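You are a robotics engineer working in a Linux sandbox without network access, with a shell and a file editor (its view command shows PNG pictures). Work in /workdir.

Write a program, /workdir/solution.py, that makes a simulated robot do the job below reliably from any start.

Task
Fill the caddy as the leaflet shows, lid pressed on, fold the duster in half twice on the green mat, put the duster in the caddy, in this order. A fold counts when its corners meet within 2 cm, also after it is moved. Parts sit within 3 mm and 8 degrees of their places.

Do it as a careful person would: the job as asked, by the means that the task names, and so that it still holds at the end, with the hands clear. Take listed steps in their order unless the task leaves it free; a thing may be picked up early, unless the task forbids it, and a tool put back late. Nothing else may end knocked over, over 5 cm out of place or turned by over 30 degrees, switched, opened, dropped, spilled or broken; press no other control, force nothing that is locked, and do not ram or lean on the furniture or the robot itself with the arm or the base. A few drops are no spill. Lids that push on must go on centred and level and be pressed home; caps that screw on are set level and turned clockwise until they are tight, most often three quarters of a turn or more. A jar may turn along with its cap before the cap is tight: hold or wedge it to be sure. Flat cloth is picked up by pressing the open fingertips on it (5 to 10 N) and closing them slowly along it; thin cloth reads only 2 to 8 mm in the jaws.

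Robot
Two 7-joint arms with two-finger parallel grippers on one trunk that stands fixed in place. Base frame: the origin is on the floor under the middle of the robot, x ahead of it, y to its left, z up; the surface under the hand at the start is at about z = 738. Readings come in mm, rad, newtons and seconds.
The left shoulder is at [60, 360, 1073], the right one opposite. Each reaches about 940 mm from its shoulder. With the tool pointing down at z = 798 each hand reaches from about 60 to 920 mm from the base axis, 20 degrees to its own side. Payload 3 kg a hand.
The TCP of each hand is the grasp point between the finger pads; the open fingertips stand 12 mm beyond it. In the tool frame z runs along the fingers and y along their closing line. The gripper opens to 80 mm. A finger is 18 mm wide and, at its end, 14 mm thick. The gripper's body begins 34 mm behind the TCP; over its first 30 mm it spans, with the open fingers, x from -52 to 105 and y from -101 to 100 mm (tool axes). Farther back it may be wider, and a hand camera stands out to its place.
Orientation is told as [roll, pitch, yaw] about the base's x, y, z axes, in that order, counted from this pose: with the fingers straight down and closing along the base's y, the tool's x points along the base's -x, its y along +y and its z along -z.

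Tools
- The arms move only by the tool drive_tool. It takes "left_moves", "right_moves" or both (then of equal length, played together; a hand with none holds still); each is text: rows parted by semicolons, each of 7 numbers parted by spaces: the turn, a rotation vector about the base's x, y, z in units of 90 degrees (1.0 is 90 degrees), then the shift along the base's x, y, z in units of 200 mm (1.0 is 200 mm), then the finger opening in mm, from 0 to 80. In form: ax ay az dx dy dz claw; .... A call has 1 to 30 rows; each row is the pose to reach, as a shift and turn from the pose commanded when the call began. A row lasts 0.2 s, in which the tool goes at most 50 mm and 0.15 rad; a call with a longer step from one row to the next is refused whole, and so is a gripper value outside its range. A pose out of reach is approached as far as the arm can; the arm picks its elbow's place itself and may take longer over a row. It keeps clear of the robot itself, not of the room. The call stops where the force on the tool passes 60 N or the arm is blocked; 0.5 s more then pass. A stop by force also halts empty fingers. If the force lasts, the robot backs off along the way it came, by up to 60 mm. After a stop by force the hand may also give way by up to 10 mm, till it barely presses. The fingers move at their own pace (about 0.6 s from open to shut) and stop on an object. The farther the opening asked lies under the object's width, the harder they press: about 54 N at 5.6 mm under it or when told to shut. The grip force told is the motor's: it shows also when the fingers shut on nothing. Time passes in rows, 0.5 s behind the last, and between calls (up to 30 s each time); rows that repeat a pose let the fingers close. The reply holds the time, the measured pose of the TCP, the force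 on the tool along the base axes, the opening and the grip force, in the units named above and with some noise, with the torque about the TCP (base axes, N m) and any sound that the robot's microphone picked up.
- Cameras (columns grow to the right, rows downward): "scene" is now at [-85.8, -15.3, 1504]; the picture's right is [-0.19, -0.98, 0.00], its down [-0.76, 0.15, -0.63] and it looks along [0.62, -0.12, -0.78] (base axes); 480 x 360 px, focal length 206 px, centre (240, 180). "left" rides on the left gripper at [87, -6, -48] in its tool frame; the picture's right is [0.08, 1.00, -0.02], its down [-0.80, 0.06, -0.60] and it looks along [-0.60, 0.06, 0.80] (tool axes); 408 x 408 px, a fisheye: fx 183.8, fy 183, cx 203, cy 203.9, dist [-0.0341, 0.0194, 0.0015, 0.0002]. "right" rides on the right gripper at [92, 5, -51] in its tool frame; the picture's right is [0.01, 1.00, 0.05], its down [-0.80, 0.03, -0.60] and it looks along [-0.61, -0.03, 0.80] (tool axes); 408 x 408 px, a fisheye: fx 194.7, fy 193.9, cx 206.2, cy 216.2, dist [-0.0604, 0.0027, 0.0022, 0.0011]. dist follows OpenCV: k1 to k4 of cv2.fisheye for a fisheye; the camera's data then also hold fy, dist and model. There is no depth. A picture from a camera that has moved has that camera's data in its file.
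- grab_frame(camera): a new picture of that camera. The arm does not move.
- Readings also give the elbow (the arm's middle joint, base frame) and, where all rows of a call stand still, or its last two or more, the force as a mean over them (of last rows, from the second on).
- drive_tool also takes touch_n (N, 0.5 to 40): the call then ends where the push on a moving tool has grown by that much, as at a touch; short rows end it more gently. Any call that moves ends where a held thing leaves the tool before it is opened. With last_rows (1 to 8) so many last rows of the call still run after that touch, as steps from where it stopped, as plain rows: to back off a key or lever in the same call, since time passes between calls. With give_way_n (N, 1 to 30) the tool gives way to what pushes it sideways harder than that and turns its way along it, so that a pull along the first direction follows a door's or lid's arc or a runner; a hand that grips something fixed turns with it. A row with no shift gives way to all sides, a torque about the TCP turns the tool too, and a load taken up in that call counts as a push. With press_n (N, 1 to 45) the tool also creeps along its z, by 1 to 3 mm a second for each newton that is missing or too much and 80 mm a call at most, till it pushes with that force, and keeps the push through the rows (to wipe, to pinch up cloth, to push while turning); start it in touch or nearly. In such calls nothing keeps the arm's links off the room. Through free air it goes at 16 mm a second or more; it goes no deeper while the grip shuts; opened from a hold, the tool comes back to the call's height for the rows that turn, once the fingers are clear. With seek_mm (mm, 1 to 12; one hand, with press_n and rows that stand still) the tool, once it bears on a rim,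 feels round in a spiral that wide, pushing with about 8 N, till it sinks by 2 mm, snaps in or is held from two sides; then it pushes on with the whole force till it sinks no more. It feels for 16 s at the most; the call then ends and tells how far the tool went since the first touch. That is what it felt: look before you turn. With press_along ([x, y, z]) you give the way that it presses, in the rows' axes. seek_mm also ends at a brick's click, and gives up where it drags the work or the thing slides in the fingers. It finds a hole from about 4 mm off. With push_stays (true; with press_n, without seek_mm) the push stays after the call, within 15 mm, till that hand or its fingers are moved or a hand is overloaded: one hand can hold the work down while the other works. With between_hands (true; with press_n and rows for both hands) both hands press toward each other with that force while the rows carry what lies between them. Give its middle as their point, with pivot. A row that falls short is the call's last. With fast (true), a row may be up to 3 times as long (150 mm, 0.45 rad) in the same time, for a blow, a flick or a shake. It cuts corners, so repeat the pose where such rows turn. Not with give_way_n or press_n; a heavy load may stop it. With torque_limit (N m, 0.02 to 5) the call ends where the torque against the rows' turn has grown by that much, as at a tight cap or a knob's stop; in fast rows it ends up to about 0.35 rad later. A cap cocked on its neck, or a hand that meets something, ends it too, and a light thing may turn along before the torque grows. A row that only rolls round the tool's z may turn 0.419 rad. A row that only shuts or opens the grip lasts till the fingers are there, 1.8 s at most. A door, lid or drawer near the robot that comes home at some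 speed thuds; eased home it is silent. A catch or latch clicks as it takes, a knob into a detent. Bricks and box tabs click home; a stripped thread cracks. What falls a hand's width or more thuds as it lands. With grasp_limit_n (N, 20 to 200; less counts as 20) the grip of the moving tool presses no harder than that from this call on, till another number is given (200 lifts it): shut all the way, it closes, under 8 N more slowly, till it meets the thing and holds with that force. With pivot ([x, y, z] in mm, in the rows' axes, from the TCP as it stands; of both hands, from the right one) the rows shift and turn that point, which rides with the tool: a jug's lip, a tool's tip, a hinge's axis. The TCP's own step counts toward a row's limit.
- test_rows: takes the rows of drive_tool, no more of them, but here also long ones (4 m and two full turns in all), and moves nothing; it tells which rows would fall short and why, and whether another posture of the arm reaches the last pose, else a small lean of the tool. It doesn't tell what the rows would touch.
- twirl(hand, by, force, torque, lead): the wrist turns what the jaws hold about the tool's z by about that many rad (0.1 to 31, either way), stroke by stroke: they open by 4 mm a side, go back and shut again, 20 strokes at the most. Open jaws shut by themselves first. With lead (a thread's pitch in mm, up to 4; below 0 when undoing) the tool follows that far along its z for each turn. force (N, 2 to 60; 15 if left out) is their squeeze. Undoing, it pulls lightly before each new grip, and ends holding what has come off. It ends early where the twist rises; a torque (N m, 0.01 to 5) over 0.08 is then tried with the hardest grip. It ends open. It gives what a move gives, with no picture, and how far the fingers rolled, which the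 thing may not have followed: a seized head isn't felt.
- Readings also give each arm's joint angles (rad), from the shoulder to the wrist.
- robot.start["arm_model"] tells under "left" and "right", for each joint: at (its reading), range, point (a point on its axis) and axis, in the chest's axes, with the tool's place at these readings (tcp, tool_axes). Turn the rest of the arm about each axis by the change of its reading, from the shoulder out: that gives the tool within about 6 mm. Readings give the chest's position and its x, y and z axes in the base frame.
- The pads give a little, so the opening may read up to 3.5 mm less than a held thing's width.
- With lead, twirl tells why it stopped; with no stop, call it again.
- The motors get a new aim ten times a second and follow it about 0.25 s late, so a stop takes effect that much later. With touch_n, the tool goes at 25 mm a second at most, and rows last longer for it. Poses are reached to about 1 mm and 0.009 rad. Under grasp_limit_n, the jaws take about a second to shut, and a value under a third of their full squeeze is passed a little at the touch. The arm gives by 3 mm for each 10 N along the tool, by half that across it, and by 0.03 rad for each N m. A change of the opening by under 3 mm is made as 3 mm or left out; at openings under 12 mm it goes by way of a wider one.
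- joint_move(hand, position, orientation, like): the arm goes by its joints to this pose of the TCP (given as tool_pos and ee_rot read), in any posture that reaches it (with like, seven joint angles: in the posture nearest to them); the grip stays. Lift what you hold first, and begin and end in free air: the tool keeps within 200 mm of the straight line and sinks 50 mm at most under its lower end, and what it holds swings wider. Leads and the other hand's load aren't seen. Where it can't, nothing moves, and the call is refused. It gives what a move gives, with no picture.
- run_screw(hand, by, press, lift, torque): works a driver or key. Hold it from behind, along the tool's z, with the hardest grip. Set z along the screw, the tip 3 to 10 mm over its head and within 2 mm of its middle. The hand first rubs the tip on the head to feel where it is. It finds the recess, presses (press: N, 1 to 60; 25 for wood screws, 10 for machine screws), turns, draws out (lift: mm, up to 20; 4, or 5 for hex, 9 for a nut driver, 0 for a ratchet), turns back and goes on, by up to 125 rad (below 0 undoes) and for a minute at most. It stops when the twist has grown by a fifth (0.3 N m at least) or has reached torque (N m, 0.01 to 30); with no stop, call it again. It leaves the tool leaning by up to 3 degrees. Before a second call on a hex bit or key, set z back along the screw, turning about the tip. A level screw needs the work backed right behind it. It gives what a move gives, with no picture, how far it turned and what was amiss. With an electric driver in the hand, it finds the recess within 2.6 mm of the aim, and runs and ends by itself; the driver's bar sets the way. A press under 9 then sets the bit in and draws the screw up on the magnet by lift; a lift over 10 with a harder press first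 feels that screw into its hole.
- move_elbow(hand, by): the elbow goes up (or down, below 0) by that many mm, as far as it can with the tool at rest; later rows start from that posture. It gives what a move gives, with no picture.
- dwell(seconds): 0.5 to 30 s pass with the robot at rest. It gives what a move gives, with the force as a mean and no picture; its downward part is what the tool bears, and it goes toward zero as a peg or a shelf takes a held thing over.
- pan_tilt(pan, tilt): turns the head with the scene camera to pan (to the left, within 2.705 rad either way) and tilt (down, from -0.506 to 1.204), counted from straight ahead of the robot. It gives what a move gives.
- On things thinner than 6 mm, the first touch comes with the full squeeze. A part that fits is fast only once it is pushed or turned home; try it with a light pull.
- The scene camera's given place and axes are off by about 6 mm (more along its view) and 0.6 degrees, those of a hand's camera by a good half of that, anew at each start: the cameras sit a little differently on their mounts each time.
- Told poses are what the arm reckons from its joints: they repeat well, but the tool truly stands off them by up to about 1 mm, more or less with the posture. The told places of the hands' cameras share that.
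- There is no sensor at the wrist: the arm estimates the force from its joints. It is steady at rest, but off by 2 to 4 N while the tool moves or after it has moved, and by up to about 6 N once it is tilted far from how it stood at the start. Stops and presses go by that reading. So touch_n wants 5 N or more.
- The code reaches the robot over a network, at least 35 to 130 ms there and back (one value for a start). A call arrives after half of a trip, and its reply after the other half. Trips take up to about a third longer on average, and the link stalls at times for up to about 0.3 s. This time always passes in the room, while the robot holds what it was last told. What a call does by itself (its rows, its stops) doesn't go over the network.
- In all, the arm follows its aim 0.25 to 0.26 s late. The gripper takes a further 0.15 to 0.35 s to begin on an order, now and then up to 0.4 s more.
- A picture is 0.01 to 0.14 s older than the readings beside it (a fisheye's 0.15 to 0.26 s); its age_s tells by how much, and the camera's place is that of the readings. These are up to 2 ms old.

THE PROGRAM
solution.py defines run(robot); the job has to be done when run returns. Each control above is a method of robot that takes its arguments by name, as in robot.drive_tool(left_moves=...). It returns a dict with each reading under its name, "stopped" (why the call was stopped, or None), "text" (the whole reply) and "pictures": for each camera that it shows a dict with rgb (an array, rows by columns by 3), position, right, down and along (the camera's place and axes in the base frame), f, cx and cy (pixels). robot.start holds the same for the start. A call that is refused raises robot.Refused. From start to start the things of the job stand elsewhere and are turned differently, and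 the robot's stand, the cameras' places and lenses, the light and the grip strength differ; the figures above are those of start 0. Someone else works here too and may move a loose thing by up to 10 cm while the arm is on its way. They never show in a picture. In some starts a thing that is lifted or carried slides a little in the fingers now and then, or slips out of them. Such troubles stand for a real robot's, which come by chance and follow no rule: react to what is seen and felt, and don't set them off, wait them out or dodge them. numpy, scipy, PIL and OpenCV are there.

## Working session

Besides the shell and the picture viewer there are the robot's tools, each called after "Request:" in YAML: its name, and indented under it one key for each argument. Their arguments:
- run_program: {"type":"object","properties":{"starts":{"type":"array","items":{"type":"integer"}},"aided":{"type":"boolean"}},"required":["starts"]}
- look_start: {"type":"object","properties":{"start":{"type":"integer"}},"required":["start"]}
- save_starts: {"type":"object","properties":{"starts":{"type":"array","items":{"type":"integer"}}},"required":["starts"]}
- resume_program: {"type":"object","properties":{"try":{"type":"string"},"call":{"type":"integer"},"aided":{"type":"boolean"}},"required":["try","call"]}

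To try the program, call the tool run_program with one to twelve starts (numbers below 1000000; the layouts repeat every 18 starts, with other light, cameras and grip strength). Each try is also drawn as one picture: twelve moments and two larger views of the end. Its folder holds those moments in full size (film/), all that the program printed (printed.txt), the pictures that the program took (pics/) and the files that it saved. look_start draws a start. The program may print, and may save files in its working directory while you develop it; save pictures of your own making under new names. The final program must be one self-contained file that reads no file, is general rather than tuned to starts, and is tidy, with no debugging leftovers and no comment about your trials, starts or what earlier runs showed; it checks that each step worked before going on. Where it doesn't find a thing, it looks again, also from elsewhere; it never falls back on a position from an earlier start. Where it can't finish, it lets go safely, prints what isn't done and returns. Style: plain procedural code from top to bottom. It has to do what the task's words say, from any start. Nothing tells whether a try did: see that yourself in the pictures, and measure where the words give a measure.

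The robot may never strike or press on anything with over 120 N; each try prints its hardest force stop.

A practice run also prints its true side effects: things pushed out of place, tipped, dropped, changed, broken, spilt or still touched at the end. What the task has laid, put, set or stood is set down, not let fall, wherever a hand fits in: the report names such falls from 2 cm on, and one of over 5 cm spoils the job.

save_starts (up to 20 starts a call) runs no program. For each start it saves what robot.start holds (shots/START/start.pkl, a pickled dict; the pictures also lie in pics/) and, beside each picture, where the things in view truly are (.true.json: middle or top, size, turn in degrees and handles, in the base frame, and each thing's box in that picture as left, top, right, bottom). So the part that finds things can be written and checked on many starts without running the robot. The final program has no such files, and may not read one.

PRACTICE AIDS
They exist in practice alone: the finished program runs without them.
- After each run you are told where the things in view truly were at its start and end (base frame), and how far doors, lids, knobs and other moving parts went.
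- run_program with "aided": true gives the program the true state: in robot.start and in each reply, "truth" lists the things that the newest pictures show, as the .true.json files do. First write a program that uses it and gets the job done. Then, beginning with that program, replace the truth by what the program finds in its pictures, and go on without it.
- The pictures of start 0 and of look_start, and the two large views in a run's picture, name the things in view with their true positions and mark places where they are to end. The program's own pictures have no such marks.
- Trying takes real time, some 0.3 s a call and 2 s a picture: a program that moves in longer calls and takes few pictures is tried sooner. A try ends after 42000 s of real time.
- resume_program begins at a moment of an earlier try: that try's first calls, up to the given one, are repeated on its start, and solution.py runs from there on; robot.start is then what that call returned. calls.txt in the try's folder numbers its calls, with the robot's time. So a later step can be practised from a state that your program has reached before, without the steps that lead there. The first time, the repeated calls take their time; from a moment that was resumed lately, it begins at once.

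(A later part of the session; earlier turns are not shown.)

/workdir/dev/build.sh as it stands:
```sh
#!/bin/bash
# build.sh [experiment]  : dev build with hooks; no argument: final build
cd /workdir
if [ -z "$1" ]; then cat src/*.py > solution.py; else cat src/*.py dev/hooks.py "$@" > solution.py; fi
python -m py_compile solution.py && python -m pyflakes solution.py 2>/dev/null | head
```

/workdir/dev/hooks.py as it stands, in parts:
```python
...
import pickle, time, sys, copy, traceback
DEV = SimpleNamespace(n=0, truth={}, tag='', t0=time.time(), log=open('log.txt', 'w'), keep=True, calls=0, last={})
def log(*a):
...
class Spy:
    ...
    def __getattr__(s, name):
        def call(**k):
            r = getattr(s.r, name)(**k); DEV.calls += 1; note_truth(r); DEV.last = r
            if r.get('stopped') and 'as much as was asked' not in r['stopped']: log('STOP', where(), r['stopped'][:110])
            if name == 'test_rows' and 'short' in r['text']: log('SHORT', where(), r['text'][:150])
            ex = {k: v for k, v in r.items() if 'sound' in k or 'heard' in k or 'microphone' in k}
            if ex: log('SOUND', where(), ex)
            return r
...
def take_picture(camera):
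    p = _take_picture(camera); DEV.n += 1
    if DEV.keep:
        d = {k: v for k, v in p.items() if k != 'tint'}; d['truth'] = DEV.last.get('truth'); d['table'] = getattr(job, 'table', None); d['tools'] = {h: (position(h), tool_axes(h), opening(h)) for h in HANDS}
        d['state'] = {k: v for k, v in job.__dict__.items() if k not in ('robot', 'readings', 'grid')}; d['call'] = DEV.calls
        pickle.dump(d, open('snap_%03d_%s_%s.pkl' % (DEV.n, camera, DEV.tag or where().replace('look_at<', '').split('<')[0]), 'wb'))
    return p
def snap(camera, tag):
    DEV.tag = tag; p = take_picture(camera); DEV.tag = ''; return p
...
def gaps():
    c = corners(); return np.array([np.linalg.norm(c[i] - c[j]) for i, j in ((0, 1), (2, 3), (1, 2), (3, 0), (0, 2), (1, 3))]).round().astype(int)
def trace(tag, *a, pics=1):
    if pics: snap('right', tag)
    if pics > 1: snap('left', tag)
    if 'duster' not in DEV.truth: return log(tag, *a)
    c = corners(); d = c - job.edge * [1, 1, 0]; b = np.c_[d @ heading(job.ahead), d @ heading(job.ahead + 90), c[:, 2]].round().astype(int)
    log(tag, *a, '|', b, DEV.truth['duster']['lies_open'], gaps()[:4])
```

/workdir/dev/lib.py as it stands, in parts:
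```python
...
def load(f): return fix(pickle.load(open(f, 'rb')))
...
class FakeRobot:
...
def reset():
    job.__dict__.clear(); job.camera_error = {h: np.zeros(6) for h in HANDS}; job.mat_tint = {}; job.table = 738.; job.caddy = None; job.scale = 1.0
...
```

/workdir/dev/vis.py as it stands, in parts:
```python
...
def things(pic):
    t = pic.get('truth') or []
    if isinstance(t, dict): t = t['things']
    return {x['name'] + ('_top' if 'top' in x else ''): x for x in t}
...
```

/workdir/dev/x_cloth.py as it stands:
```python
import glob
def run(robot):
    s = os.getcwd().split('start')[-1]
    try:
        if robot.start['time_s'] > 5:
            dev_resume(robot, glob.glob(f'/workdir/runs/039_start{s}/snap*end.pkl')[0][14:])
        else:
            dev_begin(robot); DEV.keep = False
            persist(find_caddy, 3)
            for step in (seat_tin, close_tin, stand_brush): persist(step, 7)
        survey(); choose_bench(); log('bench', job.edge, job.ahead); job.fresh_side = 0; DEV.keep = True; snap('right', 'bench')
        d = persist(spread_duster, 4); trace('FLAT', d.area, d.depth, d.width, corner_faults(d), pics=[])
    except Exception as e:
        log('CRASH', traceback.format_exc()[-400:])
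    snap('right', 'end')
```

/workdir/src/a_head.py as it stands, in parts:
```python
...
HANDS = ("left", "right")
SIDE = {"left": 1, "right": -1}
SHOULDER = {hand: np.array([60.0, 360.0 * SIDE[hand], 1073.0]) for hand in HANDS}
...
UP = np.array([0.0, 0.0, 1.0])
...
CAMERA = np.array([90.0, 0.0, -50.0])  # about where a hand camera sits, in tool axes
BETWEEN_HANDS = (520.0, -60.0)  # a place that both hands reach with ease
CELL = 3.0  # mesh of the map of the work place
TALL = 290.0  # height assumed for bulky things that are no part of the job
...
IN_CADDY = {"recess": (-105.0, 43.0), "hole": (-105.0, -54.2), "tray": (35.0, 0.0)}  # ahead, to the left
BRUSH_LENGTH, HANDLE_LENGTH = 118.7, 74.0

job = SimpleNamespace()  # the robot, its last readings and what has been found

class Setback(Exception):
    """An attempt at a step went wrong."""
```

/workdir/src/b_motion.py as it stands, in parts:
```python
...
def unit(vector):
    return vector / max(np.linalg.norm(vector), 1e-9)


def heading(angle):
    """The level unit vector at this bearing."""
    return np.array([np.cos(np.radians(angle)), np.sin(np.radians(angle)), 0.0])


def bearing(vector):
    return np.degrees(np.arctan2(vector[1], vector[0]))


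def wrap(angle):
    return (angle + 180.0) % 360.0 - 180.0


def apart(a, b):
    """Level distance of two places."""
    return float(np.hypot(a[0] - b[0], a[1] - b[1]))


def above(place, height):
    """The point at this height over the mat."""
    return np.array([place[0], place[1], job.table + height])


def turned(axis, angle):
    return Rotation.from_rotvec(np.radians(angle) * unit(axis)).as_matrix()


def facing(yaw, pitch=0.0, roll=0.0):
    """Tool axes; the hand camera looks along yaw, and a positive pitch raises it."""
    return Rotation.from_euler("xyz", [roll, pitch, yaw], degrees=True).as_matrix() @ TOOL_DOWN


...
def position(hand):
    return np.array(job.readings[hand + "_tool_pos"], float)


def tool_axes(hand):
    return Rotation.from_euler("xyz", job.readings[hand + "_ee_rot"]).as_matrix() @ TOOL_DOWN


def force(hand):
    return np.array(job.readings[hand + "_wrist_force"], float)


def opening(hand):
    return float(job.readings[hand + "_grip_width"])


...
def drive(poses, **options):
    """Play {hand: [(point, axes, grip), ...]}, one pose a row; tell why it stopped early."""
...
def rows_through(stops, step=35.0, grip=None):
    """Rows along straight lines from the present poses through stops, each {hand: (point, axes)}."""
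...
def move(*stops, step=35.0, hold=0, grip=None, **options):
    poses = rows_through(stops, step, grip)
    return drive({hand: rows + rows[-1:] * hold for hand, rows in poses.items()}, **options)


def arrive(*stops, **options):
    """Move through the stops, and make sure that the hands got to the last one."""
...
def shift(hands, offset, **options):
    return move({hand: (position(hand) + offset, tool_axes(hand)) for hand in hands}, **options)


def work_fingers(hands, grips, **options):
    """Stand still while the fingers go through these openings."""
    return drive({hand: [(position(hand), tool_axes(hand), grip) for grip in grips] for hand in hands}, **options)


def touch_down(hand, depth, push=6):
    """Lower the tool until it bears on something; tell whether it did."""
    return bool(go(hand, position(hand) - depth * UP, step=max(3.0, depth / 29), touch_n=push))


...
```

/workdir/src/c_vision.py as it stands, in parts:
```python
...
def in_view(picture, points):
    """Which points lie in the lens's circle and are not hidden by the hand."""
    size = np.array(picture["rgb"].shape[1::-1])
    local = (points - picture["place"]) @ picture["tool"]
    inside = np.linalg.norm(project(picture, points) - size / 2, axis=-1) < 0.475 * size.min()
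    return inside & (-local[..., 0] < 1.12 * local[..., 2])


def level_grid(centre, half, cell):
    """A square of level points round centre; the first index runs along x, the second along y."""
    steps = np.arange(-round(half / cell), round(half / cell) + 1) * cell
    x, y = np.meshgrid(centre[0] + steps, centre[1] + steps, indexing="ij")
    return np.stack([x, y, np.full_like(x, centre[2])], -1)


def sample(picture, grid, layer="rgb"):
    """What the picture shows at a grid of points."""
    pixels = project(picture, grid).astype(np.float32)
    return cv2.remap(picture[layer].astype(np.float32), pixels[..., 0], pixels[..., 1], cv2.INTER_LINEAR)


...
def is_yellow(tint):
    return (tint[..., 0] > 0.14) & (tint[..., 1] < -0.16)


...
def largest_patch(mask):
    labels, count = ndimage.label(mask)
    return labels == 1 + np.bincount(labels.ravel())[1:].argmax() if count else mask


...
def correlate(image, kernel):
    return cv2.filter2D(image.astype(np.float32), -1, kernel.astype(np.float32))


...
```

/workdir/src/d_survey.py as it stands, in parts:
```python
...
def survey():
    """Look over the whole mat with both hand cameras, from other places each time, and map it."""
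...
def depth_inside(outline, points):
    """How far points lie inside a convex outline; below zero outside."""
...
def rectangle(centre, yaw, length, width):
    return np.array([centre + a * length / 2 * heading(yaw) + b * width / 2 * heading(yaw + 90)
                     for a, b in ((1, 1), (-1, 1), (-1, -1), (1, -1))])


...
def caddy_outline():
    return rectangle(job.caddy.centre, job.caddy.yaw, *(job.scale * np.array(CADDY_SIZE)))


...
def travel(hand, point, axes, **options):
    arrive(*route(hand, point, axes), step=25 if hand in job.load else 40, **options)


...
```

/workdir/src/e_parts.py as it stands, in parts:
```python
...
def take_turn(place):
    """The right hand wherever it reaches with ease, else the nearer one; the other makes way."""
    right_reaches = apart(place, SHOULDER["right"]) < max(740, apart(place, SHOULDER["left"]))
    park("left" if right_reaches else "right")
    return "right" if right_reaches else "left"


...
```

```bash
cd /workdir; cat runs/049_start4/log.txt; python dev/vis.py raw /tmp/a.png 6 150 1.15 $(ls runs/049_start4/snap* | grep -v "survey\|bench" | head -18)
```

```text
[11 273] bench [306.3,52.,736.1] -13.93
[15 280] seen 22976 204.99 162.06 | [[170,7,1],[235,-31,14],[72,-69,1],[44,-4,1]] 0.25 [77,70,168,126]
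[18 290] slide right 18.20 [-2.6,0.,3.5] -82.24
[23 298] seen 25716 220.27 181.71 | [[238,-38,1],[211,-114,17],[122,43,1],[174,98,1]] 0.28 [83,76,181,150]
[27 308] pinched 1.80 2.90 | [[227,-44,1],[206,-101,29],[121,41,1],[173,90,20]] 0.25 [67,74,168,146]
[30 318] stretched 384.99 [-0.8,-2.2,0.7] [-0.5,1.4,0.8] | [[51,-31,200],[121,-206,345],[62,12,201],[121,199,334]] 0.27 [238,237,268,275]
[32 324] laid | [[145,-37,27],[295,-201,36],[141,6,18],[294,195,26]] 0.42 [222,243,258,276]
[37 338] seen 40257 413.40 177.65 | [[146,-43,27],[305,-215,30],[142,1,17],[285,185,10]] 0.44 [234,233,271,267]
[40 349] slide right 14.40 [-0.7,-1.1,0.6] -140.76
[45 358] seen 38955 390.97 180.40 | [[210,74,27],[-30,90,19],[242,42,17],[254,-189,10]] 0.45 [240,232,275,267]
[49 370] pinched 3.30 2.20 | [[234,61,21],[-3,106,33],[238,49,8],[248,-191,1]] 0.38 [241,240,249,253]
[53 376] stretched 214.47 [-1.6,-4.7,1.] [0.8,3.3,-1.9] | [[137,142,297],[63,171,97],[133,125,323],[129,-125,305]] 0.16 [215,250,241,267]
[55 381] laid | [[300,143,17],[59,173,28],[308,120,12],[289,-115,1]] 0.41 [244,236,255,258]
[60 395] seen 37822 406.56 192.42 | [[297,149,18],[53,173,29],[315,112,7],[300,-116,1]] 0.45 [245,229,270,266]
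[63 405] slide right 14.40 [-2.4,0.3,2.3] -0.05
[68 413] seen 40491 384.89 194.04 | [[222,68,18],[-31,81,20],[242,30,7],[239,-196,1]] 0.46 [253,226,277,266]
[71 423] SETBACK a hand did not get to its place
[79 441] seen 40530 385.76 193.57 | [[222,68,18],[-31,81,20],[242,30,7],[239,-196,1]] 0.46 [253,226,277,266]
[82 452] slide right 14.60 [-1.8,0.4,1.9] -85.80
[87 460] seen 41297 407.29 195.47 | [[251,-43,19],[244,205,29],[214,-68,7],[-12,-83,-5]] 0.46 [248,227,275,267]
[91 471] pinched 2.60 2.20 | [[254,-43,1],[249,170,22],[226,-48,1],[-4,-84,-2]] 0.41 [214,233,220,261]
[95 476] stretched 194.90 [0.7,-3.,1.5] [-0.5,3.1,-0.3] | [[136,-115,317],[150,112,337],[104,-111,301],[102,-73,82]] 0.15 [227,222,230,241]
[97 483] laid | [[309,-111,5],[327,105,27],[254,-117,7],[41,-114,1]] 0.45 [217,213,234,268]
[102 498] seen 42533 403.23 205.37 | [[314,-102,4],[318,147,18],[251,-120,8],[40,-115,1]] 0.48 [250,212,275,274]
[106 509] pinched 2.40 2.60 | [[314,-98,3],[300,147,21],[259,-113,5],[45,-108,1]] 0.43 [246,214,263,269]
[110 515] stretched 171.27 [0.3,-3.4,1.5] [1.6,2.7,0.2] | [[132,-100,319],[150,146,343],[103,-92,281],[108,-26,85]] 0.16 [248,207,251,247]
[112 520] laid | [[308,-97,8],[326,142,31],[230,-104,4],[38,-74,1]] 0.45 [240,195,265,271]
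[114 524] SETBACK spread_duster the duster could not be spread out
[121 541] seen 42827 282.01 257.59 | [[304,-110,3],[344,135,3],[222,-109,5],[35,-72,1]] 0.49 [248,191,272,272]
[125 552] pinched 3.50 2.90 | [[307,-111,2],[323,137,5],[230,-104,4],[44,-57,1]] 0.43 [249,192,258,268]
[129 557] stretched 184.78 [0.3,-2.7,0.] [0.3,4.4,0.6] | [[137,-115,319],[128,141,321],[92,-105,253],[100,-101,93]] 0.16 [256,160,258,230]
[131 563] laid | [[313,-111,7],[305,136,11],[174,-89,5],[43,-82,1]] 0.50 [248,132,260,271]
[136 577] seen 46112 287.94 203.91 | [[309,-118,10],[319,137,2],[167,-92,5],[36,-85,1]] 0.54 [255,131,275,275]
[139 586] slide right 14.60 [-2.3,-0.1,0.4] 95.66
[144 596] seen 48592 295.53 257.11 | [[271,133,12],[22,147,5],[250,-6,7],[248,-141,1]] 0.54 [249,136,275,276]
[149 611] pinched 3.10 2.90 | [[269,135,15],[55,152,27],[253,5,7],[254,-124,1]] 0.46 [215,130,247,260]
[152 618] stretched 166.99 [1.8,-3.2,-0.6] [0.8,3.,-0.8] | [[137,-108,329],[143,118,341],[89,-98,223],[97,-115,97]] 0.16 [226,127,252,235]
[154 623] laid | [[314,-104,20],[325,106,33],[159,-89,5],[53,-99,1]] 0.48 [211,106,258,262]
[159 636] seen 45873 282.34 223.84 | [[318,-102,10],[304,140,7],[157,-91,6],[46,-100,1]] 0.52 [243,112,274,272]
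[163 647] pinched 3.30 2.60 | [[316,-111,13],[328,114,4],[171,-91,5],[60,-94,1]] 0.45 [226,110,258,256]
[167 652] stretched 158.20 [-0.4,-2.2,-0.1] [-0.6,2.9,1.4] | [[137,-112,331],[170,119,317],[87,-73,213],[98,-104,111]] 0.15 [234,107,233,224]
[169 660] laid | [[311,-108,18],[347,111,5],[160,-68,5],[57,-66,1]] 0.45 [223,103,259,258]
[174 673] seen 44463 285.39 231.83 | [[325,-93,14],[335,136,4],[156,-71,6],[51,-75,1]] 0.50 [230,105,273,274]
[178 684] pinched 3.30 2.60 | [[311,-100,11],[330,134,8],[173,-72,6],[73,-80,1]] 0.43 [234,101,259,239]
[181 689] stretched 161.86 [-0.9,-4.2,0.5] [-0.5,4.8,1.4] | [[133,-113,324],[155,128,320],[83,-59,191],[97,-84,101]] 0.14 [243,95,238,228]
[183 694] laid | [[312,-109,15],[330,126,9],[129,-40,3],[71,-76,1]] 0.46 [236,68,261,244]
[188 707] seen 44923 270.28 213.55 | [[325,-101,7],[331,128,4],[123,-43,5],[62,-79,1]] 0.51 [229,71,269,265]
[192 717] pinched 3.10 2.60 | [[312,-110,10],[322,133,35],[130,-43,3],[76,-80,1]] 0.45 [244,65,262,238]
[196 723] stretched 161.01 [-0.3,-3.2,0.] [-0.4,2.2,-1.9] | [[134,-116,327],[159,127,352],[85,-50,184],[120,-89,109]] 0.14 [246,91,255,220]
[198 728] laid | [[309,-111,14],[332,126,41],[133,-48,4],[74,-83,1]] 0.46 [239,69,267,238]
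[203 740] seen 46749 275.06 243.63 | [[322,-103,3],[340,125,23],[124,-47,6],[59,-79,1]] 0.52 [230,72,276,264]
[207 751] pinched 2.90 2.60 | [[319,-107,13],[316,139,25],[134,-42,4],[71,-73,1]] 0.45 [247,70,258,250]
[211 756] stretched 158.93 [-0.3,-3.3,-0.2] [0.7,2.6,-0.5] | [[143,-115,330],[143,133,341],[77,-50,185],[90,-95,109]] 0.15 [249,89,249,228]
[213 762] laid | [[319,-110,19],[312,131,32],[129,-49,4],[67,-80,1]] 0.45 [242,70,258,254]
[218 776] seen 46591 280.43 238.98 | [[324,-104,1],[327,126,21],[119,-51,4],[54,-81,1]] 0.52 [231,72,273,271]
[222 787] pinched 3.10 2.60 | [[324,-109,13],[312,132,26],[130,-47,3],[69,-79,1]] 0.45 [242,69,257,257]
[226 792] stretched 157.18 [-0.6,-2.8,0.8] [-1.5,4.9,-0.3] | [[141,-112,329],[152,128,341],[85,-33,172],[81,-93,111]] 0.15 [241,86,243,227]
[229 798] laid | [[315,-107,18],[316,128,34],[125,-43,4],[65,-76,1]] 0.45 [236,68,259,253]
[234 811] seen 45493 276.49 245.45 | [[319,-106,5],[325,127,25],[118,-48,5],[55,-83,1]] 0.51 [234,72,272,264]
[239 824] pinched 2.90 2.60 | [[333,-92,14],[305,132,24],[128,-43,3],[69,-81,1]] 0.45 [226,70,250,264]
[243 830] stretched 149.74 [-0.2,-2.2,1.3] [-0.3,3.,-0.7] | [[160,-97,331],[138,126,339],[77,-49,177],[57,-110,127]] 0.16 [225,82,246,229]
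[246 837] laid | [[335,-94,19],[313,122,29],[122,-43,4],[68,-79,1]] 0.45 [217,65,253,269]
[248 841] SETBACK spread_duster the duster could not be spread out
[255 856] seen 45589 288.17 207.92 | [[329,-108,11],[324,123,22],[114,-47,4],[57,-85,1]] 0.52 [231,69,270,274]
[259 866] pinched 3.10 2.60 | [[326,-109,9],[310,132,24],[131,-50,4],[75,-89,1]] 0.44 [241,68,256,252]
[263 872] stretched 155.58 [0.5,-3.3,0.2] [1.2,3.1,0.] | [[150,-107,328],[147,133,340],[76,-43,185],[93,-102,125]] 0.15 [241,86,245,211]
[265 877] laid | [[325,-107,13],[321,128,29],[118,-29,3],[74,-74,1]] 0.44 [236,63,258,254]
[270 891] seen 45530 282.37 210.77 | [[325,-110,11],[333,120,25],[108,-35,4],[62,-80,1]] 0.51 [230,65,273,265]
[274 901] pinched 3.10 2.60 | [[322,-109,14],[330,123,26],[125,-38,3],[78,-79,1]] 0.43 [232,62,262,247]
[278 907] stretched 151.72 [0.,-2.6,0.6] [-0.3,4.5,-0.5] | [[148,-113,332],[164,123,342],[80,-32,188],[86,-87,119]] 0.16 [236,89,234,223]
[280 913] laid | [[321,-108,18],[339,117,31],[121,-24,3],[77,-74,1]] 0.46 [226,67,261,247]
[285 926] seen 46702 284.92 240.65 | [[337,-103,18],[345,116,17],[114,-29,4],[70,-79,1]] 0.52 [218,67,273,269]
[289 937] pinched 3.50 2.60 | [[348,-87,13],[324,125,12],[125,-29,4],[84,-78,1]] 0.45 [213,64,251,264]
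[293 943] stretched 151.92 [0.4,-3.1,0.] [-0.9,2.2,0.5] | [[158,-98,329],[143,118,328],[75,-46,176],[80,-110,124]] 0.16 [216,82,234,220]
[295 948] laid | [[333,-97,18],[320,114,17],[108,-32,4],[69,-87,1]] 0.46 [211,67,258,265]
[300 961] seen 44795 282.14 233.33 | [[330,-105,13],[337,110,14],[106,-37,4],[63,-90,1]] 0.50 [215,68,274,267]
[305 973] pinched 3.30 2.60 | [[321,-113,21],[324,113,19],[115,-38,4],[81,-93,1]] 0.43 [226,65,258,242]
[309 979] stretched 123.13 [0.9,-4.4,-1.] [-0.9,5.,0.] | [[160,-110,342],[154,114,335],[75,-58,186],[98,-105,134]] 0.16 [224,74,241,217]
[312 985] laid | [[337,-112,28],[329,113,23],[123,-50,3],[99,-111,1]] 0.43 [225,66,263,239]
[317 998] seen 44891 279.92 234.71 | [[345,-102,14],[335,111,17],[111,-48,4],[82,-107,1]] 0.50 [213,67,274,264]
[321 1009] pinched 3.50 2.60 | [[350,-101,17],[314,116,15],[126,-40,3],[97,-103,1]] 0.43 [220,69,244,253]
[324 1013] stretched 142.87 [0.5,-2.4,-0.6] [0.6,4.,-0.5] | [[160,-109,331],[146,113,327],[77,-56,175],[69,-109,131]] 0.15 [223,69,238,220]
[327 1021] laid | [[333,-108,24],[321,109,20],[115,-34,3],[88,-95,1]] 0.43 [217,66,251,247]
[332 1034] seen 43544 268.56 222.99 | [[342,-99,1],[342,104,16],[111,-40,4],[82,-99,1]] 0.49 [204,65,273,260]
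[336 1044] pinched 3.50 2.60 | [[340,-113,16],[331,102,12],[125,-46,3],[102,-105,1]] 0.43 [215,64,253,239]
[340 1050] stretched 141.39 [0.8,-3.,0.8] [1.3,2.9,-0.1] | [[152,-118,335],[158,102,329],[79,-48,183],[111,-101,138]] 0.16 [220,77,224,202]
[342 1055] laid | [[327,-114,21],[332,98,17],[113,-35,3],[91,-98,1]] 0.44 [212,67,256,237]
[347 1068] seen 43549 268.51 225.11 | [[344,-98,5],[340,107,12],[110,-39,4],[85,-99,1]] 0.49 [205,66,272,259]
[351 1079] pinched 3.70 2.60 | [[344,-106,10],[329,103,9],[123,-40,3],[103,-101,1]] 0.42 [210,65,250,242]
[355 1084] stretched 135.04 [1.4,-1.7,-0.1] [0.6,3.4,-0.1] | [[162,-108,328],[155,99,326],[87,-48,182],[96,-107,144]] 0.15 [208,70,217,196]
[357 1090] laid | [[336,-109,16],[332,94,15],[113,-37,3],[93,-101,1]] 0.43 [203,67,255,244]
[362 1102] seen 43097 267.07 215.54 | [[345,-98,1],[342,101,8],[111,-41,4],[87,-103,1]] 0.49 [199,66,272,258]
[366 1113] pinched 3.50 2.40 | [[339,-112,12],[327,104,4],[126,-43,4],[107,-104,1]] 0.43 [216,64,249,232]
[370 1119] stretched 129.90 [-0.3,-1.2,0.5] [-1.,3.2,2.2] | [[165,-118,333],[148,102,321],[86,-55,181],[93,-109,139]] 0.16 [220,69,219,207]
[373 1126] laid | [[338,-118,19],[323,96,8],[119,-54,4],[102,-118,1]] 0.44 [215,66,253,237]
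[378 1138] seen 43610 266.52 220.42 | [[354,-98,1],[327,105,5],[114,-58,4],[96,-120,1]] 0.49 [204,65,268,259]
[382 1149] pinched 3.70 2.60 | [[353,-112,15],[315,103,3],[127,-60,4],[114,-123,1]] 0.43 [219,64,249,240]
[386 1154] stretched 147.68 [1.4,-3.6,-0.5] [-0.6,3.9,-0.4] | [[147,-123,334],[150,109,319],[79,-48,180],[88,-107,134]] 0.15 [233,75,222,209]
[388 1160] laid | [[325,-119,22],[326,105,7],[115,-32,3],[89,-94,1]] 0.44 [224,67,252,238]
[390 1167] SETBACK spread_duster the duster could not be spread out
[397 1183] seen 43904 267.28 225.83 | [[339,-98,6],[331,114,6],[108,-35,4],[81,-95,1]] 0.50 [212,66,268,258]
[401 1194] pinched 4.00 2.60 | [[332,-110,15],[320,113,6],[123,-34,3],[99,-97,1]] 0.43 [224,67,246,234]
[405 1200] stretched 150.10 [0.7,-3.8,0.3] [0.5,2.2,-0.8] | [[147,-120,333],[154,110,323],[90,-33,176],[53,-85,135]] 0.15 [231,76,215,222]
[407 1206] laid | [[317,-119,20],[329,104,11],[110,-23,4],[89,-89,1]] 0.43 [224,69,254,231]
[412 1219] seen 43594 270.57 224.70 | [[341,-103,7],[344,101,2],[108,-28,4],[82,-90,1]] 0.48 [204,67,269,260]
[416 1229] pinched 4.00 2.60 | [[339,-113,14],[329,108,2],[123,-29,4],[101,-92,1]] 0.42 [221,67,247,239]
[419 1234] stretched 145.17 [0.8,-2.9,0.] [1.2,3.6,-0.5] | [[156,-116,329],[150,108,313],[83,-38,171],[83,-103,137]] 0.15 [225,73,215,206]
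[422 1241] laid | [[331,-113,21],[325,103,8],[113,-32,4],[92,-96,1]] 0.42 [217,67,252,240]
[427 1255] seen 43078 271.16 220.67 | [[337,-100,1],[336,103,4],[103,-30,4],[76,-90,1]] 0.49 [203,66,268,261]
[431 1265] pinched 4.00 2.60 | [[331,-113,16],[318,108,2],[118,-32,4],[95,-93,1]] 0.42 [221,66,244,237]
[435 1270] stretched 150.27 [0.6,-3.7,0.2] [-0.7,3.,0.6] | [[150,-113,330],[154,112,318],[94,-28,174],[72,-77,129]] 0.14 [225,70,209,219]
[437 1276] laid | [[319,-116,21],[329,106,6],[112,-16,4],[87,-79,1]] 0.43 [223,67,249,235]
[442 1289] seen 43991 267.51 225.88 | [[330,-102,1],[344,102,5],[104,-18,4],[74,-78,1]] 0.49 [205,67,269,258]
[446 1299] pinched 4.00 2.60 | [[329,-108,16],[332,104,4],[119,-18,4],[93,-80,1]] 0.43 [212,67,246,239]
[450 1305] stretched 153.64 [0.,-2.1,0.3] [-0.6,3.1,-1.] | [[151,-109,329],[157,109,321],[91,-28,175],[58,-83,133]] 0.15 [218,77,211,218]
[452 1310] laid | [[326,-107,19],[332,104,9],[110,-16,4],[88,-83,1]] 0.44 [211,71,253,239]
[457 1323] seen 44911 272.03 228.41 | [[333,-101,8],[344,102,4],[103,-12,4],[72,-74,1]] 0.50 [203,70,267,263]
[461 1334] pinched 4.00 2.60 | [[327,-104,14],[328,111,3],[115,-11,4],[88,-74,1]] 0.43 [216,69,245,242]
[465 1339] stretched 153.64 [0.4,-3.,0.3] [-1.7,3.9,-1.7] | [[154,-105,325],[151,114,318],[91,-30,172],[80,-92,133]] 0.15 [219,74,214,206]
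[467 1345] laid | [[327,-103,17],[326,111,8],[112,-21,4],[88,-83,1]] 0.43 [214,67,251,240]
[472 1359] seen 44536 276.47 220.64 | [[348,-95,12],[350,98,1],[111,-22,4],[84,-83,1]] 0.49 [194,67,268,264]
[476 1370] pinched 3.70 2.60 | [[344,-105,13],[335,104,2],[128,-24,4],[104,-88,1]] 0.43 [209,68,243,241]
[480 1376] stretched 153.04 [0.7,-2.4,1.3] [-0.8,3.5,-2.3] | [[155,-110,327],[151,103,318],[97,-37,171],[74,-95,136]] 0.14 [213,72,209,208]
[482 1381] laid | [[328,-107,16],[326,97,7],[110,-20,4],[89,-84,1]] 0.43 [205,67,246,241]
[487 1394] seen 44885 275.85 226.38 | [[345,-100,15],[338,101,6],[104,-27,5],[82,-89,1]] 0.49 [202,66,267,263]
[491 1404] pinched 3.70 2.60 | [[345,-105,12],[325,104,3],[122,-33,4],[102,-93,1]] 0.42 [210,63,245,244]
[494 1409] stretched 154.85 [1.,-3.2,0.8] [-2.1,3.4,1.4] | [[153,-111,322],[150,105,315],[89,-32,166],[69,-94,133]] 0.15 [217,73,212,207]
[497 1415] laid | [[328,-107,17],[317,101,9],[107,-33,4],[90,-100,1]] 0.43 [209,69,249,238]
[502 1427] seen 43715 271.51 223.71 | [[347,-98,13],[337,99,2],[105,-35,4],[86,-99,1]] 0.49 [198,67,267,261]
[505 1435] SETBACK a hand did not get to its place
[512 1451] seen 43717 270.90 222.85 | [[347,-98,13],[337,99,2],[105,-35,4],[86,-99,1]] 0.49 [198,67,267,261]
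[517 1462] pinched 4.00 2.60 | [[354,-95,12],[319,106,2],[121,-38,4],[104,-101,1]] 0.42 [204,65,244,250]
[521 1468] stretched 140.06 [0.3,-4.1,1.1] [-1.4,3.7,0.7] | [[164,-101,330],[151,104,318],[86,-34,168],[92,-101,142]] 0.14 [207,72,214,201]
[524 1476] laid | [[338,-104,18],[326,101,7],[110,-24,4],[90,-88,1]] 0.42 [205,67,250,249]
[526 1480] SETBACK spread_duster the duster could not be spread out
[530 1486] CRASH Traceback (most recent call last):
  File "solution.py", line 1242, in run
    d = persist(spread_duster, 4); trace('FLAT', d.area, d.depth, d.width, corner_faults(d), pics=[])
  File "solution.py", line 1165, in persist
    return step()
  File "solution.py", line 1084, in spread_duster
    raise Setback("the duster could not be spread out")
<run_path>.Setback: the duster could not be spread out
```

View /tmp/a.png

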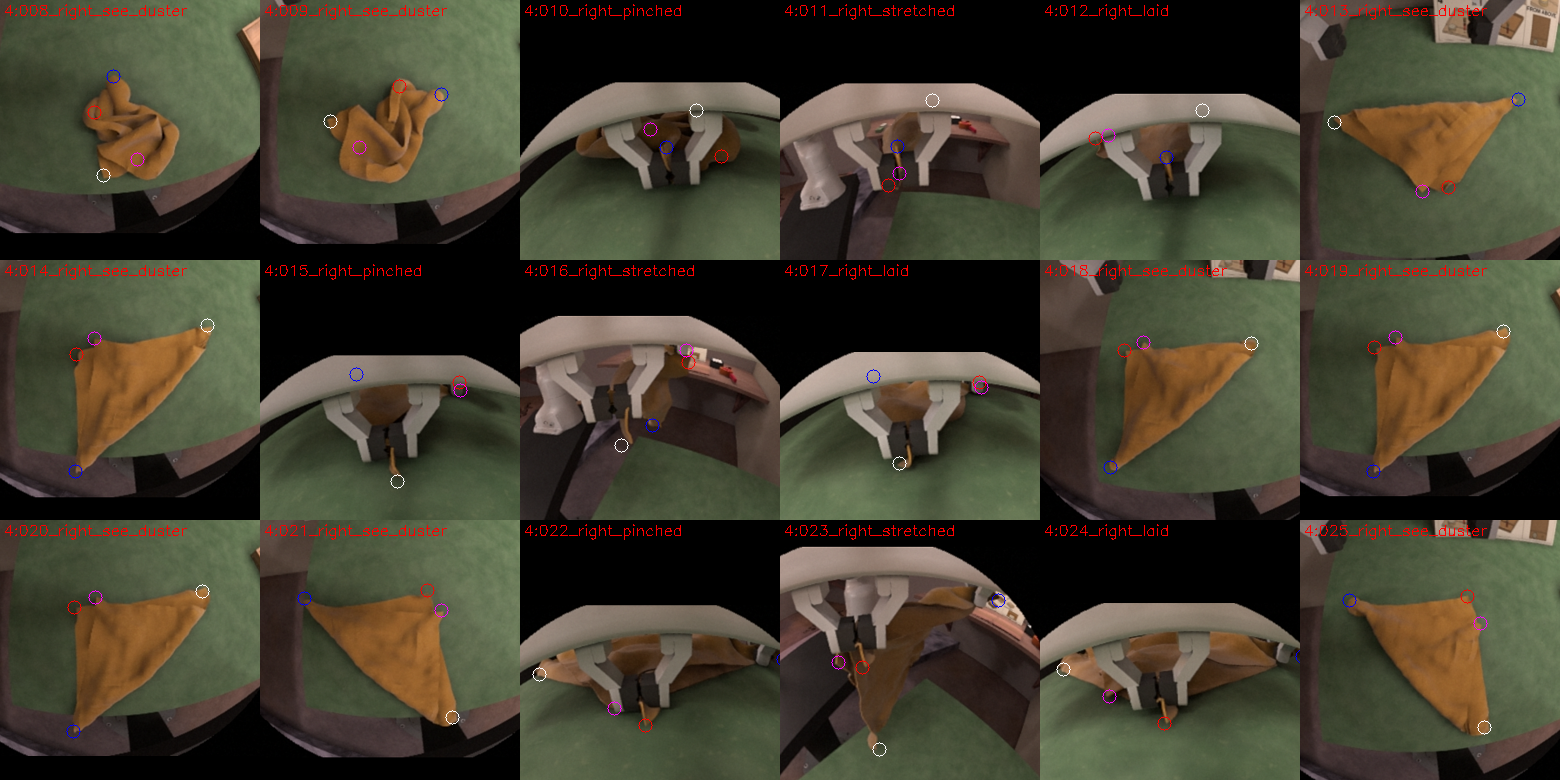

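```bash
cd /workdir; sed -n '/^# -* folding the duster/,$p' src/f_cloth.py > /tmp/fold_old.py; cat > src/f_cloth.py <<'EOF'
# ---------------------------------------------------------------- seeing the duster

def choose_bench():
    """Choose the stretch of the mat's front edge behind which the duster is folded."""
    middle = job.mat.mean(0)
    front = min((job.mat + np.roll(job.mat, 1, axis=0)) / 2, key=lambda side: unit(side - middle)[0])
    job.ahead = bearing(middle - front)
    left = heading(job.ahead + 90)

    def merit(spot):
        reach = max(apart(spot + 290 * heading(job.ahead) + 135 * SIDE[hand] * left, SHOULDER[hand]) for hand in HANDS)
        return 2 * min(np.abs((caddy_outline() - spot) @ left).min(), 260) - reach

    job.edge = max((front + offset * left for offset in range(-240, 241, 10)), key=merit)


def bench(ahead, left=0.0, height=0.0):
    """A point told from the middle of the chosen stretch of the mat's front edge."""
    return above(job.edge + ahead * heading(job.ahead) + left * heading(job.ahead + 90), height)


def trace_duster(picture, near):
    """The duster's shape on a grid round a place, or None if it is not in the picture."""
    grid = level_grid(near, 280, 1)
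    tint, seen = sample(picture, grid, "tint"), in_view(picture, grid)
    usable = seen & (depth_inside(caddy_outline(), grid) < -25) & (depth_inside(job.mat, grid) > -10)
    rough = largest_patch(ndimage.binary_opening(is_yellow(tint) & usable, iterations=3))
    if rough.sum() < 90 ** 2:
        return None
    yellowness = tint[..., 0] - tint[..., 1]
    mask = (yellowness > 0.5 * np.median(yellowness[rough])) & ndimage.binary_dilation(rough, iterations=8)
    mask = ndimage.binary_fill_holes(largest_patch(ndimage.binary_opening(mask)))
    cells = cv2.findContours(mask.astype(np.uint8), cv2.RETR_EXTERNAL, cv2.CHAIN_APPROX_NONE)[0][0][:, 0, ::-1]
    outline = grid[tuple(cells.T)]
    centre, _, yaw = cv2.minAreaRect(outline[:, :2].astype(np.float32))
    yaw = job.ahead + wrap(4 * (yaw - job.ahead)) / 4
    return SimpleNamespace(grid=grid, mask=mask, cells=cells, outline=outline, area=int(mask.sum()), centre=above(centre, 0),
                           yaw=yaw, depth=np.ptp(outline @ heading(yaw)), width=np.ptp(outline @ heading(yaw + 90)),
                           whole=not (mask & ~ndimage.binary_erosion(seen, iterations=4)).any())


def see_duster(near, height=330):
    """Look down on the duster; if it is not near this place, search the mat for it."""
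    for _ in range(3):
        hand, axes = take_turn(near), facing(job.ahead, 10)
        travel(hand, above(near, height) - axes @ CAMERA, axes, hold=1, grip=80)
        duster = trace_duster(take_picture(hand), above(near, 2))
        if duster and duster.whole and apart(duster.centre, near) < 90:
            return duster
        if duster:
            near, height = duster.centre, 380
        else:
            survey()
            near, height = job.things["duster"].mean(0) if len(job.things["duster"]) else bench(170), 380
    raise Setback("the duster was not found")


def duster_tips(duster):
    """Where the outline juts out: the place, the way inward and how much of a disc round it is cloth."""
    disc = np.linalg.norm(level_grid(np.zeros(3), 40, 1), axis=-1) < 40
    cover = correlate(duster.mask, disc / disc.sum())[tuple(duster.cells.T)]
    cover = ndimage.gaussian_filter1d(cover, 1, mode="wrap")
    cloth, tips = duster.grid[duster.mask], []
    for index in np.flatnonzero((cover == ndimage.minimum_filter1d(cover, 55, mode="wrap")) & (cover < 0.44)):
        place = duster.outline[index]
        inward = unit(cloth[np.linalg.norm(cloth - place, axis=1) < 45].mean(0) - place)
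        tips.append(SimpleNamespace(place=place, inward=inward, cover=cover[index]))
    return tips


def outer_corners(duster):
    """The outline's four corners as they lie on the bench: far left, near left, near right, far right."""
    return np.array([duster.outline[(duster.outline @ heading(duster.yaw + angle)).argmax()] for angle in (45, 135, 225, 315)])


def corner_faults(duster):
    """How far the outline stays from each corner of the rectangle round it, in the same order."""
    corners = rectangle(duster.centre, duster.yaw, duster.depth, duster.width)
    return np.array([np.linalg.norm(duster.outline - corner, axis=1).min() for corner in corners])


def lies_flat(duster):
    sides = sorted([duster.depth, duster.width])
    return sides[0] > max(255, 0.94 * sides[1]) and duster.area > 0.88 * np.prod(sides) and corner_faults(duster).max() < 20


# ---------------------------------------------------------------- handling cloth

def slide_duster(duster, turn, *goals):
    """Press the open fingers on the duster, turn it on the mat and slide its middle to each goal."""
    cloth = duster.grid[ndimage.distance_transform_edt(duster.mask) > 25]
    start = cloth[np.linalg.norm(cloth - duster.grid[duster.mask].mean(0), axis=1).argmin()]
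    hand = take_turn(start)
    yaw = bearing(start - SHOULDER[hand]) - 45 * SIDE[hand] - turn / 2
    travel(hand, above(start, 45), facing(yaw), grip=60)
    touch_down(hand, 37)
    offset = turned(UP, turn) @ (position(hand) - duster.centre)
    move(*({hand: (goal + offset, facing(yaw + turn))} for goal in goals), step=20, press_n=4)
    shift([hand], 70 * UP)


def holds_cloth(hand):
    return 0.7 < opening(hand) < 15


def carry(*stops, **options):
    """Move hands that hold the duster."""
    arrive(*stops, **options)
    if not all(holds_cloth(hand) for hand in stops[0]):
        raise Setback("the duster slipped out of a hand")


def hover(poses, height, grip):
    """Bring the hands from the sides to this height over {hand: (place, axes)}."""
    outward = heading(job.ahead + 90)
    stops = [{hand: (above(place + aside * SIDE[hand] * outward, height + rise), axes) for hand, (place, axes) in poses.items()}
             for aside, rise in ((70, 130), (0, 45), (0, 0))]
    arrive(*stops[:2], step=45, grip=grip)
    arrive(stops[2], step=25)


def pinch(poses, grip):
    """Press the open fingertips on the cloth at {hand: (place, axes)} and shut them."""
    hover(poses, 18, grip)
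    work_fingers(poses, [grip] * 4 + [0] * 2, press_n=10, grasp_limit_n=45)
    trace('pinched', *[opening(h) for h in poses], pics=list(poses))
    if not all(holds_cloth(hand) for hand in poses):
        raise Setback("the fingers did not get hold of the duster")


def let_cloth_go(hands, grip):
    """Open the fingers while they bear lightly on the cloth, which smooths out the pinch, and lift them."""
    work_fingers(hands, [0] * 3 + [grip] * 2, press_n=5)
    shift(hands, 70 * UP)


def hold_across(ahead, height, span, splay=0.0, lean=0.0):
    """Poses of both hands on a line along the mat's front edge, cameras outward.

    The cameras are turned ahead by splay, and the hands lean ahead by lean."""
    return {hand: (bench(ahead, SIDE[hand] * span / 2, height),
                   turned(heading(job.ahead + 90), lean) @ facing(job.ahead - SIDE[hand] * (90 + splay), -7 * (span < 150)))
            for hand in HANDS}


# ---------------------------------------------------------------- spreading the duster

def best_tips(duster):
    """The two tips most likely to be neighbouring corners; seen from the cloth, the first is the left one."""
    pairs, tips = [], duster_tips(duster)
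    for left in tips:
        for right in tips:
            span = apart(left.place, right.place)
            if 45 < span < 330:
                outward = bearing(left.place - right.place) - 90
                bulge = ((duster.outline - left.place) @ heading(outward)).max()
                blunt = max(left.cover, 0.25) + max(right.cover, 0.25)
                pairs.append((0.05 * span - 400 * blunt - bulge - 0.25 * abs(wrap(outward - job.fresh_side)), left, right))
    if not pairs:
        raise Setback("the duster shows no corners")
    return max(pairs, key=lambda pair: pair[0])[1:]


def tip_pose(tip):
    return tip.place + 22 * tip.inward, facing(bearing(tip.inward))


def shake_out(left, right):
    """Lift the duster by two tips, draw them apart, and pull it back onto the mat over the front edge."""
    pinch({"right": tip_pose(right)}, PINCH)
    if apart(left.place, right.place) < 260:
        line = bearing(left.place - right.place)
        carry({"right": (above(left.place - max(210, apart(left.place, position("right"))) * heading(line), 70), facing(line))}, step=20)
        axes = facing(line + 180, 10)
        travel("left", above(left.place, 190) - axes @ CAMERA, axes, hold=1)
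        duster = trace_duster(take_picture("left"), above(left.place, 8))
        if duster is None:
            raise Setback("the duster's second corner is not in view")
        left = min(duster_tips(duster), key=lambda tip, place=left.place: apart(tip.place, place) + 300 * tip.cover)
    pinch({"left": tip_pose(left)}, PINCH)
    span = apart(position("left"), position("right"))
    carry({hand: (above(position(hand), 200), tool_axes(hand)) for hand in HANDS}, hold_across(120, 330, span))
    move(hold_across(120, 330, max(span, 225)), step=10, touch_n=5)
    span = apart(position("left"), position("right"))
    trace('stretched', span, (force('right') - force('left'))[1] / 2, pics=HANDS)
    splay = np.interp(span, [150, 230], [0, 40])
    carry(*(hold_across(ahead, height, span, splay) for ahead, height in ((-35, 330), (-35, 190), (40, 50), (295, 19))))
    let_cloth_go(HANDS, PINCH)


def stroke_corner(duster, index):
    """Hold the duster down with one hand, and stroke it out to a corner with the other."""
    hand, other = HANDS if index < 2 else HANDS[::-1]
    corner = outer_corners(duster)[index]
    outward = heading(duster.yaw + 45 + 90 * index)
    axes = facing(bearing(-outward))
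    hover({hand: (corner - 85 * outward, axes), other: (corner - 230 * outward, facing(bearing(outward)))}, 18, 0)
    work_fingers([other], [0] * 4, press_n=15, push_stays=True)
    rows = rows_through([{hand: (above(corner + 30 * outward, 18), axes)}], 12)[hand]
    drive({hand: [(position(hand), axes, 0)] * 4 + rows}, press_n=4)
    shift([hand], 50 * UP)
    shift(HANDS, 70 * UP)


def smooth_out(duster):
    """Open corners that are tucked under on the table's edge, and stroke flat those that stand up."""
    faults = corner_faults(duster)
    worst = (faults + np.roll(faults, -1)).argmax()
    slide_duster(duster, wrap(job.ahead + 90 - 90 * worst - duster.yaw), bench(180), bench(45), bench(180))
    duster = see_duster(bench(180))
    trace('untucked', corner_faults(duster), pics=[])
    for index in (1, 2, 0, 3):
        if corner_faults(duster)[index] > 12:
            stroke_corner(duster, index)
            duster = see_duster(bench(180))
            trace('stroked', index, corner_faults(duster), pics=[])
    return duster


def spread_duster():
    """Lay the duster out flat on the bench; give its shape."""
    duster = see_duster(bench(170))
    if lies_flat(duster):
        return duster
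    left, right = best_tips(duster)
    turn = wrap(job.ahead + 90 - bearing(left.place - right.place))
    if abs(turn) > 50 or apart(duster.centre, bench(170)) > 160:
        slide_duster(duster, turn, bench(170))
        duster, job.fresh_side = see_duster(bench(170)), job.ahead
        left, right = best_tips(duster)
    trace('seen', duster.area, left.cover, right.cover, apart(left.place, right.place), pics=[])
    shake_out(left, right)
    duster, job.fresh_side = see_duster(bench(170)), job.ahead + 180
    trace('shaken', duster.area, corner_faults(duster), pics=[])
    for _ in range(2):
        if duster.area > 0.68 * DUSTER ** 2:
            duster = smooth_out(duster)
            if lies_flat(duster):
                return duster
    raise Setback("the duster does not lie flat")


EOF
python - <<'EOF'
s=open('src/a_head.py').read()
s=s.replace('118.7, 74.0\n','118.7, 74.0\nDUSTER = 290.0\n').replace('CELL = 3.0','PINCH = 44.0  # finger opening from which cloth is pinched up\nCELL = 3.0')
open('src/a_head.py','w').write(s)
s=open('dev/hooks.py').read()
s=s.replace("pics=1):\n    if pics: snap('right', tag)\n    if pics > 1: snap('left', tag)\n","pics=['right']):\n    for h in pics: snap(h, tag)\n").replace("gaps()[:4])","gaps())")
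s=s.replace("            r = getattr(s.r, name)(**k);","            if job.readings['time_s'] > DEV.limit: DEV.limit = 1e9; raise TimeoutError('time cap')\n            r = getattr(s.r, name)(**k);").replace("calls=0, last={}","calls=0, last={}, limit=1e9")
open('dev/hooks.py','w').write(s)
s=open('dev/x_cloth.py').read()
s=s.replace("        d = persist","        DEV.limit = job.readings['time_s'] + 300\n        d = persist")
open('dev/x_cloth.py','w').write(s)
EOF
dev/build.sh dev/x_cloth.py
cat > /tmp/t.py <<'EOF'
exec(open('/workdir/dev/lib.py').read())
ims=[]
for s in range(1,13):
    fs=glob.glob(f'runs/029_start{s}/snap_001*')
    if not fs: continue
    reset(); p=pickle.load(open(fs[0],'rb')); T=vis.things(p); L=pickle.load(open('dev/layouts.pkl','rb'))[s]; m=L['green mat_top']
    job.table=m['top'][2]; job.robot=FakeRobot(); job.robot.p=p; job.readings={'left_tool_pos':np.array(p['position'])+[87,0,-48],'left_ee_rot':[0,0,0]}
    job.mat=rectangle(np.array(m['top']),m['yaw'],930,690); job.caddy=SimpleNamespace(centre=np.array([0,-2000,0.]),yaw=0); job.ahead=m['yaw']+90; job.fresh_side=0
    d=trace_duster(take_picture('left'),above(T['duster']['centre'],5)); l,r=best_tips(d); c=np.array(T['duster']['own_corners'])
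    f=lambda t:(int(np.linalg.norm(c-t.place,axis=1).argmin()),int(np.linalg.norm((c-t.place)[:,:2],axis=1).min()),round(float(t.cover),2))
    print(s,f(l),f(r),round(apart(l.place,r.place)),[f(t) for t in duster_tips(d)])
EOF
python /tmp/t.py
```

```text
1 (0, 36, 0.22) (1, 1, 0.28) 96 [(2, 51, 0.37), (2, 108, 0.36), (1, 1, 0.28), (0, 36, 0.22), (3, 49, 0.35), (3, 4, 0.32)]
2 (0, 13, 0.22) (1, 6, 0.27) 80 [(3, 24, 0.3), (2, 90, 0.34), (2, 110, 0.33), (1, 6, 0.27), (0, 13, 0.22)]
3 (0, 12, 0.28) (1, 15, 0.2) 71 [(2, 29, 0.28), (2, 110, 0.39), (1, 15, 0.2), (0, 12, 0.28), (3, 4, 0.3), (2, 45, 0.42)]
4 (0, 19, 0.31) (1, 9, 0.26) 98 [(2, 98, 0.35), (1, 9, 0.26), (0, 19, 0.31), (3, 6, 0.3), (2, 46, 0.38)]
5 (0, 9, 0.22) (1, 8, 0.21) 75 [(2, 31, 0.42), (2, 33, 0.31), (2, 65, 0.42), (2, 97, 0.41), (1, 8, 0.21), (0, 9, 0.22), (3, 2, 0.29)]
6 (3, 4, 0.3) (0, 14, 0.31) 221 [(2, 59, 0.38), (2, 97, 0.42), (1, 18, 0.28), (1, 83, 0.36), (0, 14, 0.31), (3, 4, 0.3), (3, 63, 0.42)]
7 (0, 25, 0.28) (1, 7, 0.23) 81 [(2, 54, 0.42), (2, 101, 0.39), (1, 7, 0.23), (0, 25, 0.28), (0, 42, 0.44), (3, 2, 0.3), (2, 36, 0.36)]
8 (0, 12, 0.23) (1, 9, 0.23) 85 [(2, 76, 0.32), (2, 92, 0.41), (1, 9, 0.23), (0, 12, 0.23), (3, 11, 0.31), (2, 39, 0.35)]
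9 (0, 11, 0.22) (1, 12, 0.25) 99 [(2, 64, 0.34), (2, 95, 0.38), (1, 12, 0.25), (0, 11, 0.22), (3, 32, 0.29), (2, 33, 0.36)]
10 (0, 7, 0.24) (1, 10, 0.23) 91 [(2, 33, 0.36), (2, 81, 0.31), (2, 99, 0.36), (1, 10, 0.23), (0, 7, 0.24), (3, 0, 0.3)]
11 (0, 4, 0.29) (1, 11, 0.23) 74 [(2, 34, 0.29), (2, 108, 0.36), (1, 11, 0.23), (0, 4, 0.29), (3, 5, 0.29)]
```

Request:
resume_program:
  try: "039_start4"
  call: 185
  aided: true

```text
start 4: the program ran to its end; ended at 574 s after 142 calls; force stops 0; side effects: none; picture: runs/050_start4/film.png
truly, at the start (base frame, mm): wax tin middle [678.0, -187.0, 757.0], turned 179.0 degrees; wax brush middle [609.0, 47.0, 746.0], turned 157.0 degrees; tin lid middle [693.0, -3.0, 742.0], turned -31.0 degrees; duster middle [422.0, -33.0, 752.0], its own corners [[473.0, 18.0, 737.0], [527.0, -35.0, 750.0], [360.0, -32.0, 737.0], [348.0, 37.0, 737.0]], 25% lying open; green mat top [592.0, -269.0, 736.0], turned -104.0 degrees; caddy top [427.0, -528.0, 742.0], turned -84.0 degrees; caddy middle [389.0, -532.0, 752.0], turned -84.0 degrees; ladder rung middle [320.0, -753.0, 836.0], turned -104.0 degrees; ladder rung middle [375.0, -767.0, 836.0], turned -104.0 degrees; ladder rung middle [265.0, -740.0, 836.0], turned -104.0 degrees; waxing caddy leaflet middle [817.0, -337.0, 863.0], turned -104.0 degrees
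truly, at the end (base frame, mm): wax tin middle [273.0, -498.0, 770.0], turned -159.0 degrees; wax brush middle [283.0, -601.0, 803.0], turned -124.0 degrees; tin lid middle [273.0, -498.0, 789.0], turned 170.0 degrees; duster middle [477.0, 9.0, 741.0], its own corners [[376.0, 185.0, 744.0], [641.0, 113.0, 755.0], [582.0, -168.0, 737.0], [304.0, -89.0, 741.0]], 89% lying open; green mat top [592.0, -269.0, 736.0], turned -104.0 degrees; caddy top [427.0, -529.0, 742.0], turned -84.0 degrees
```

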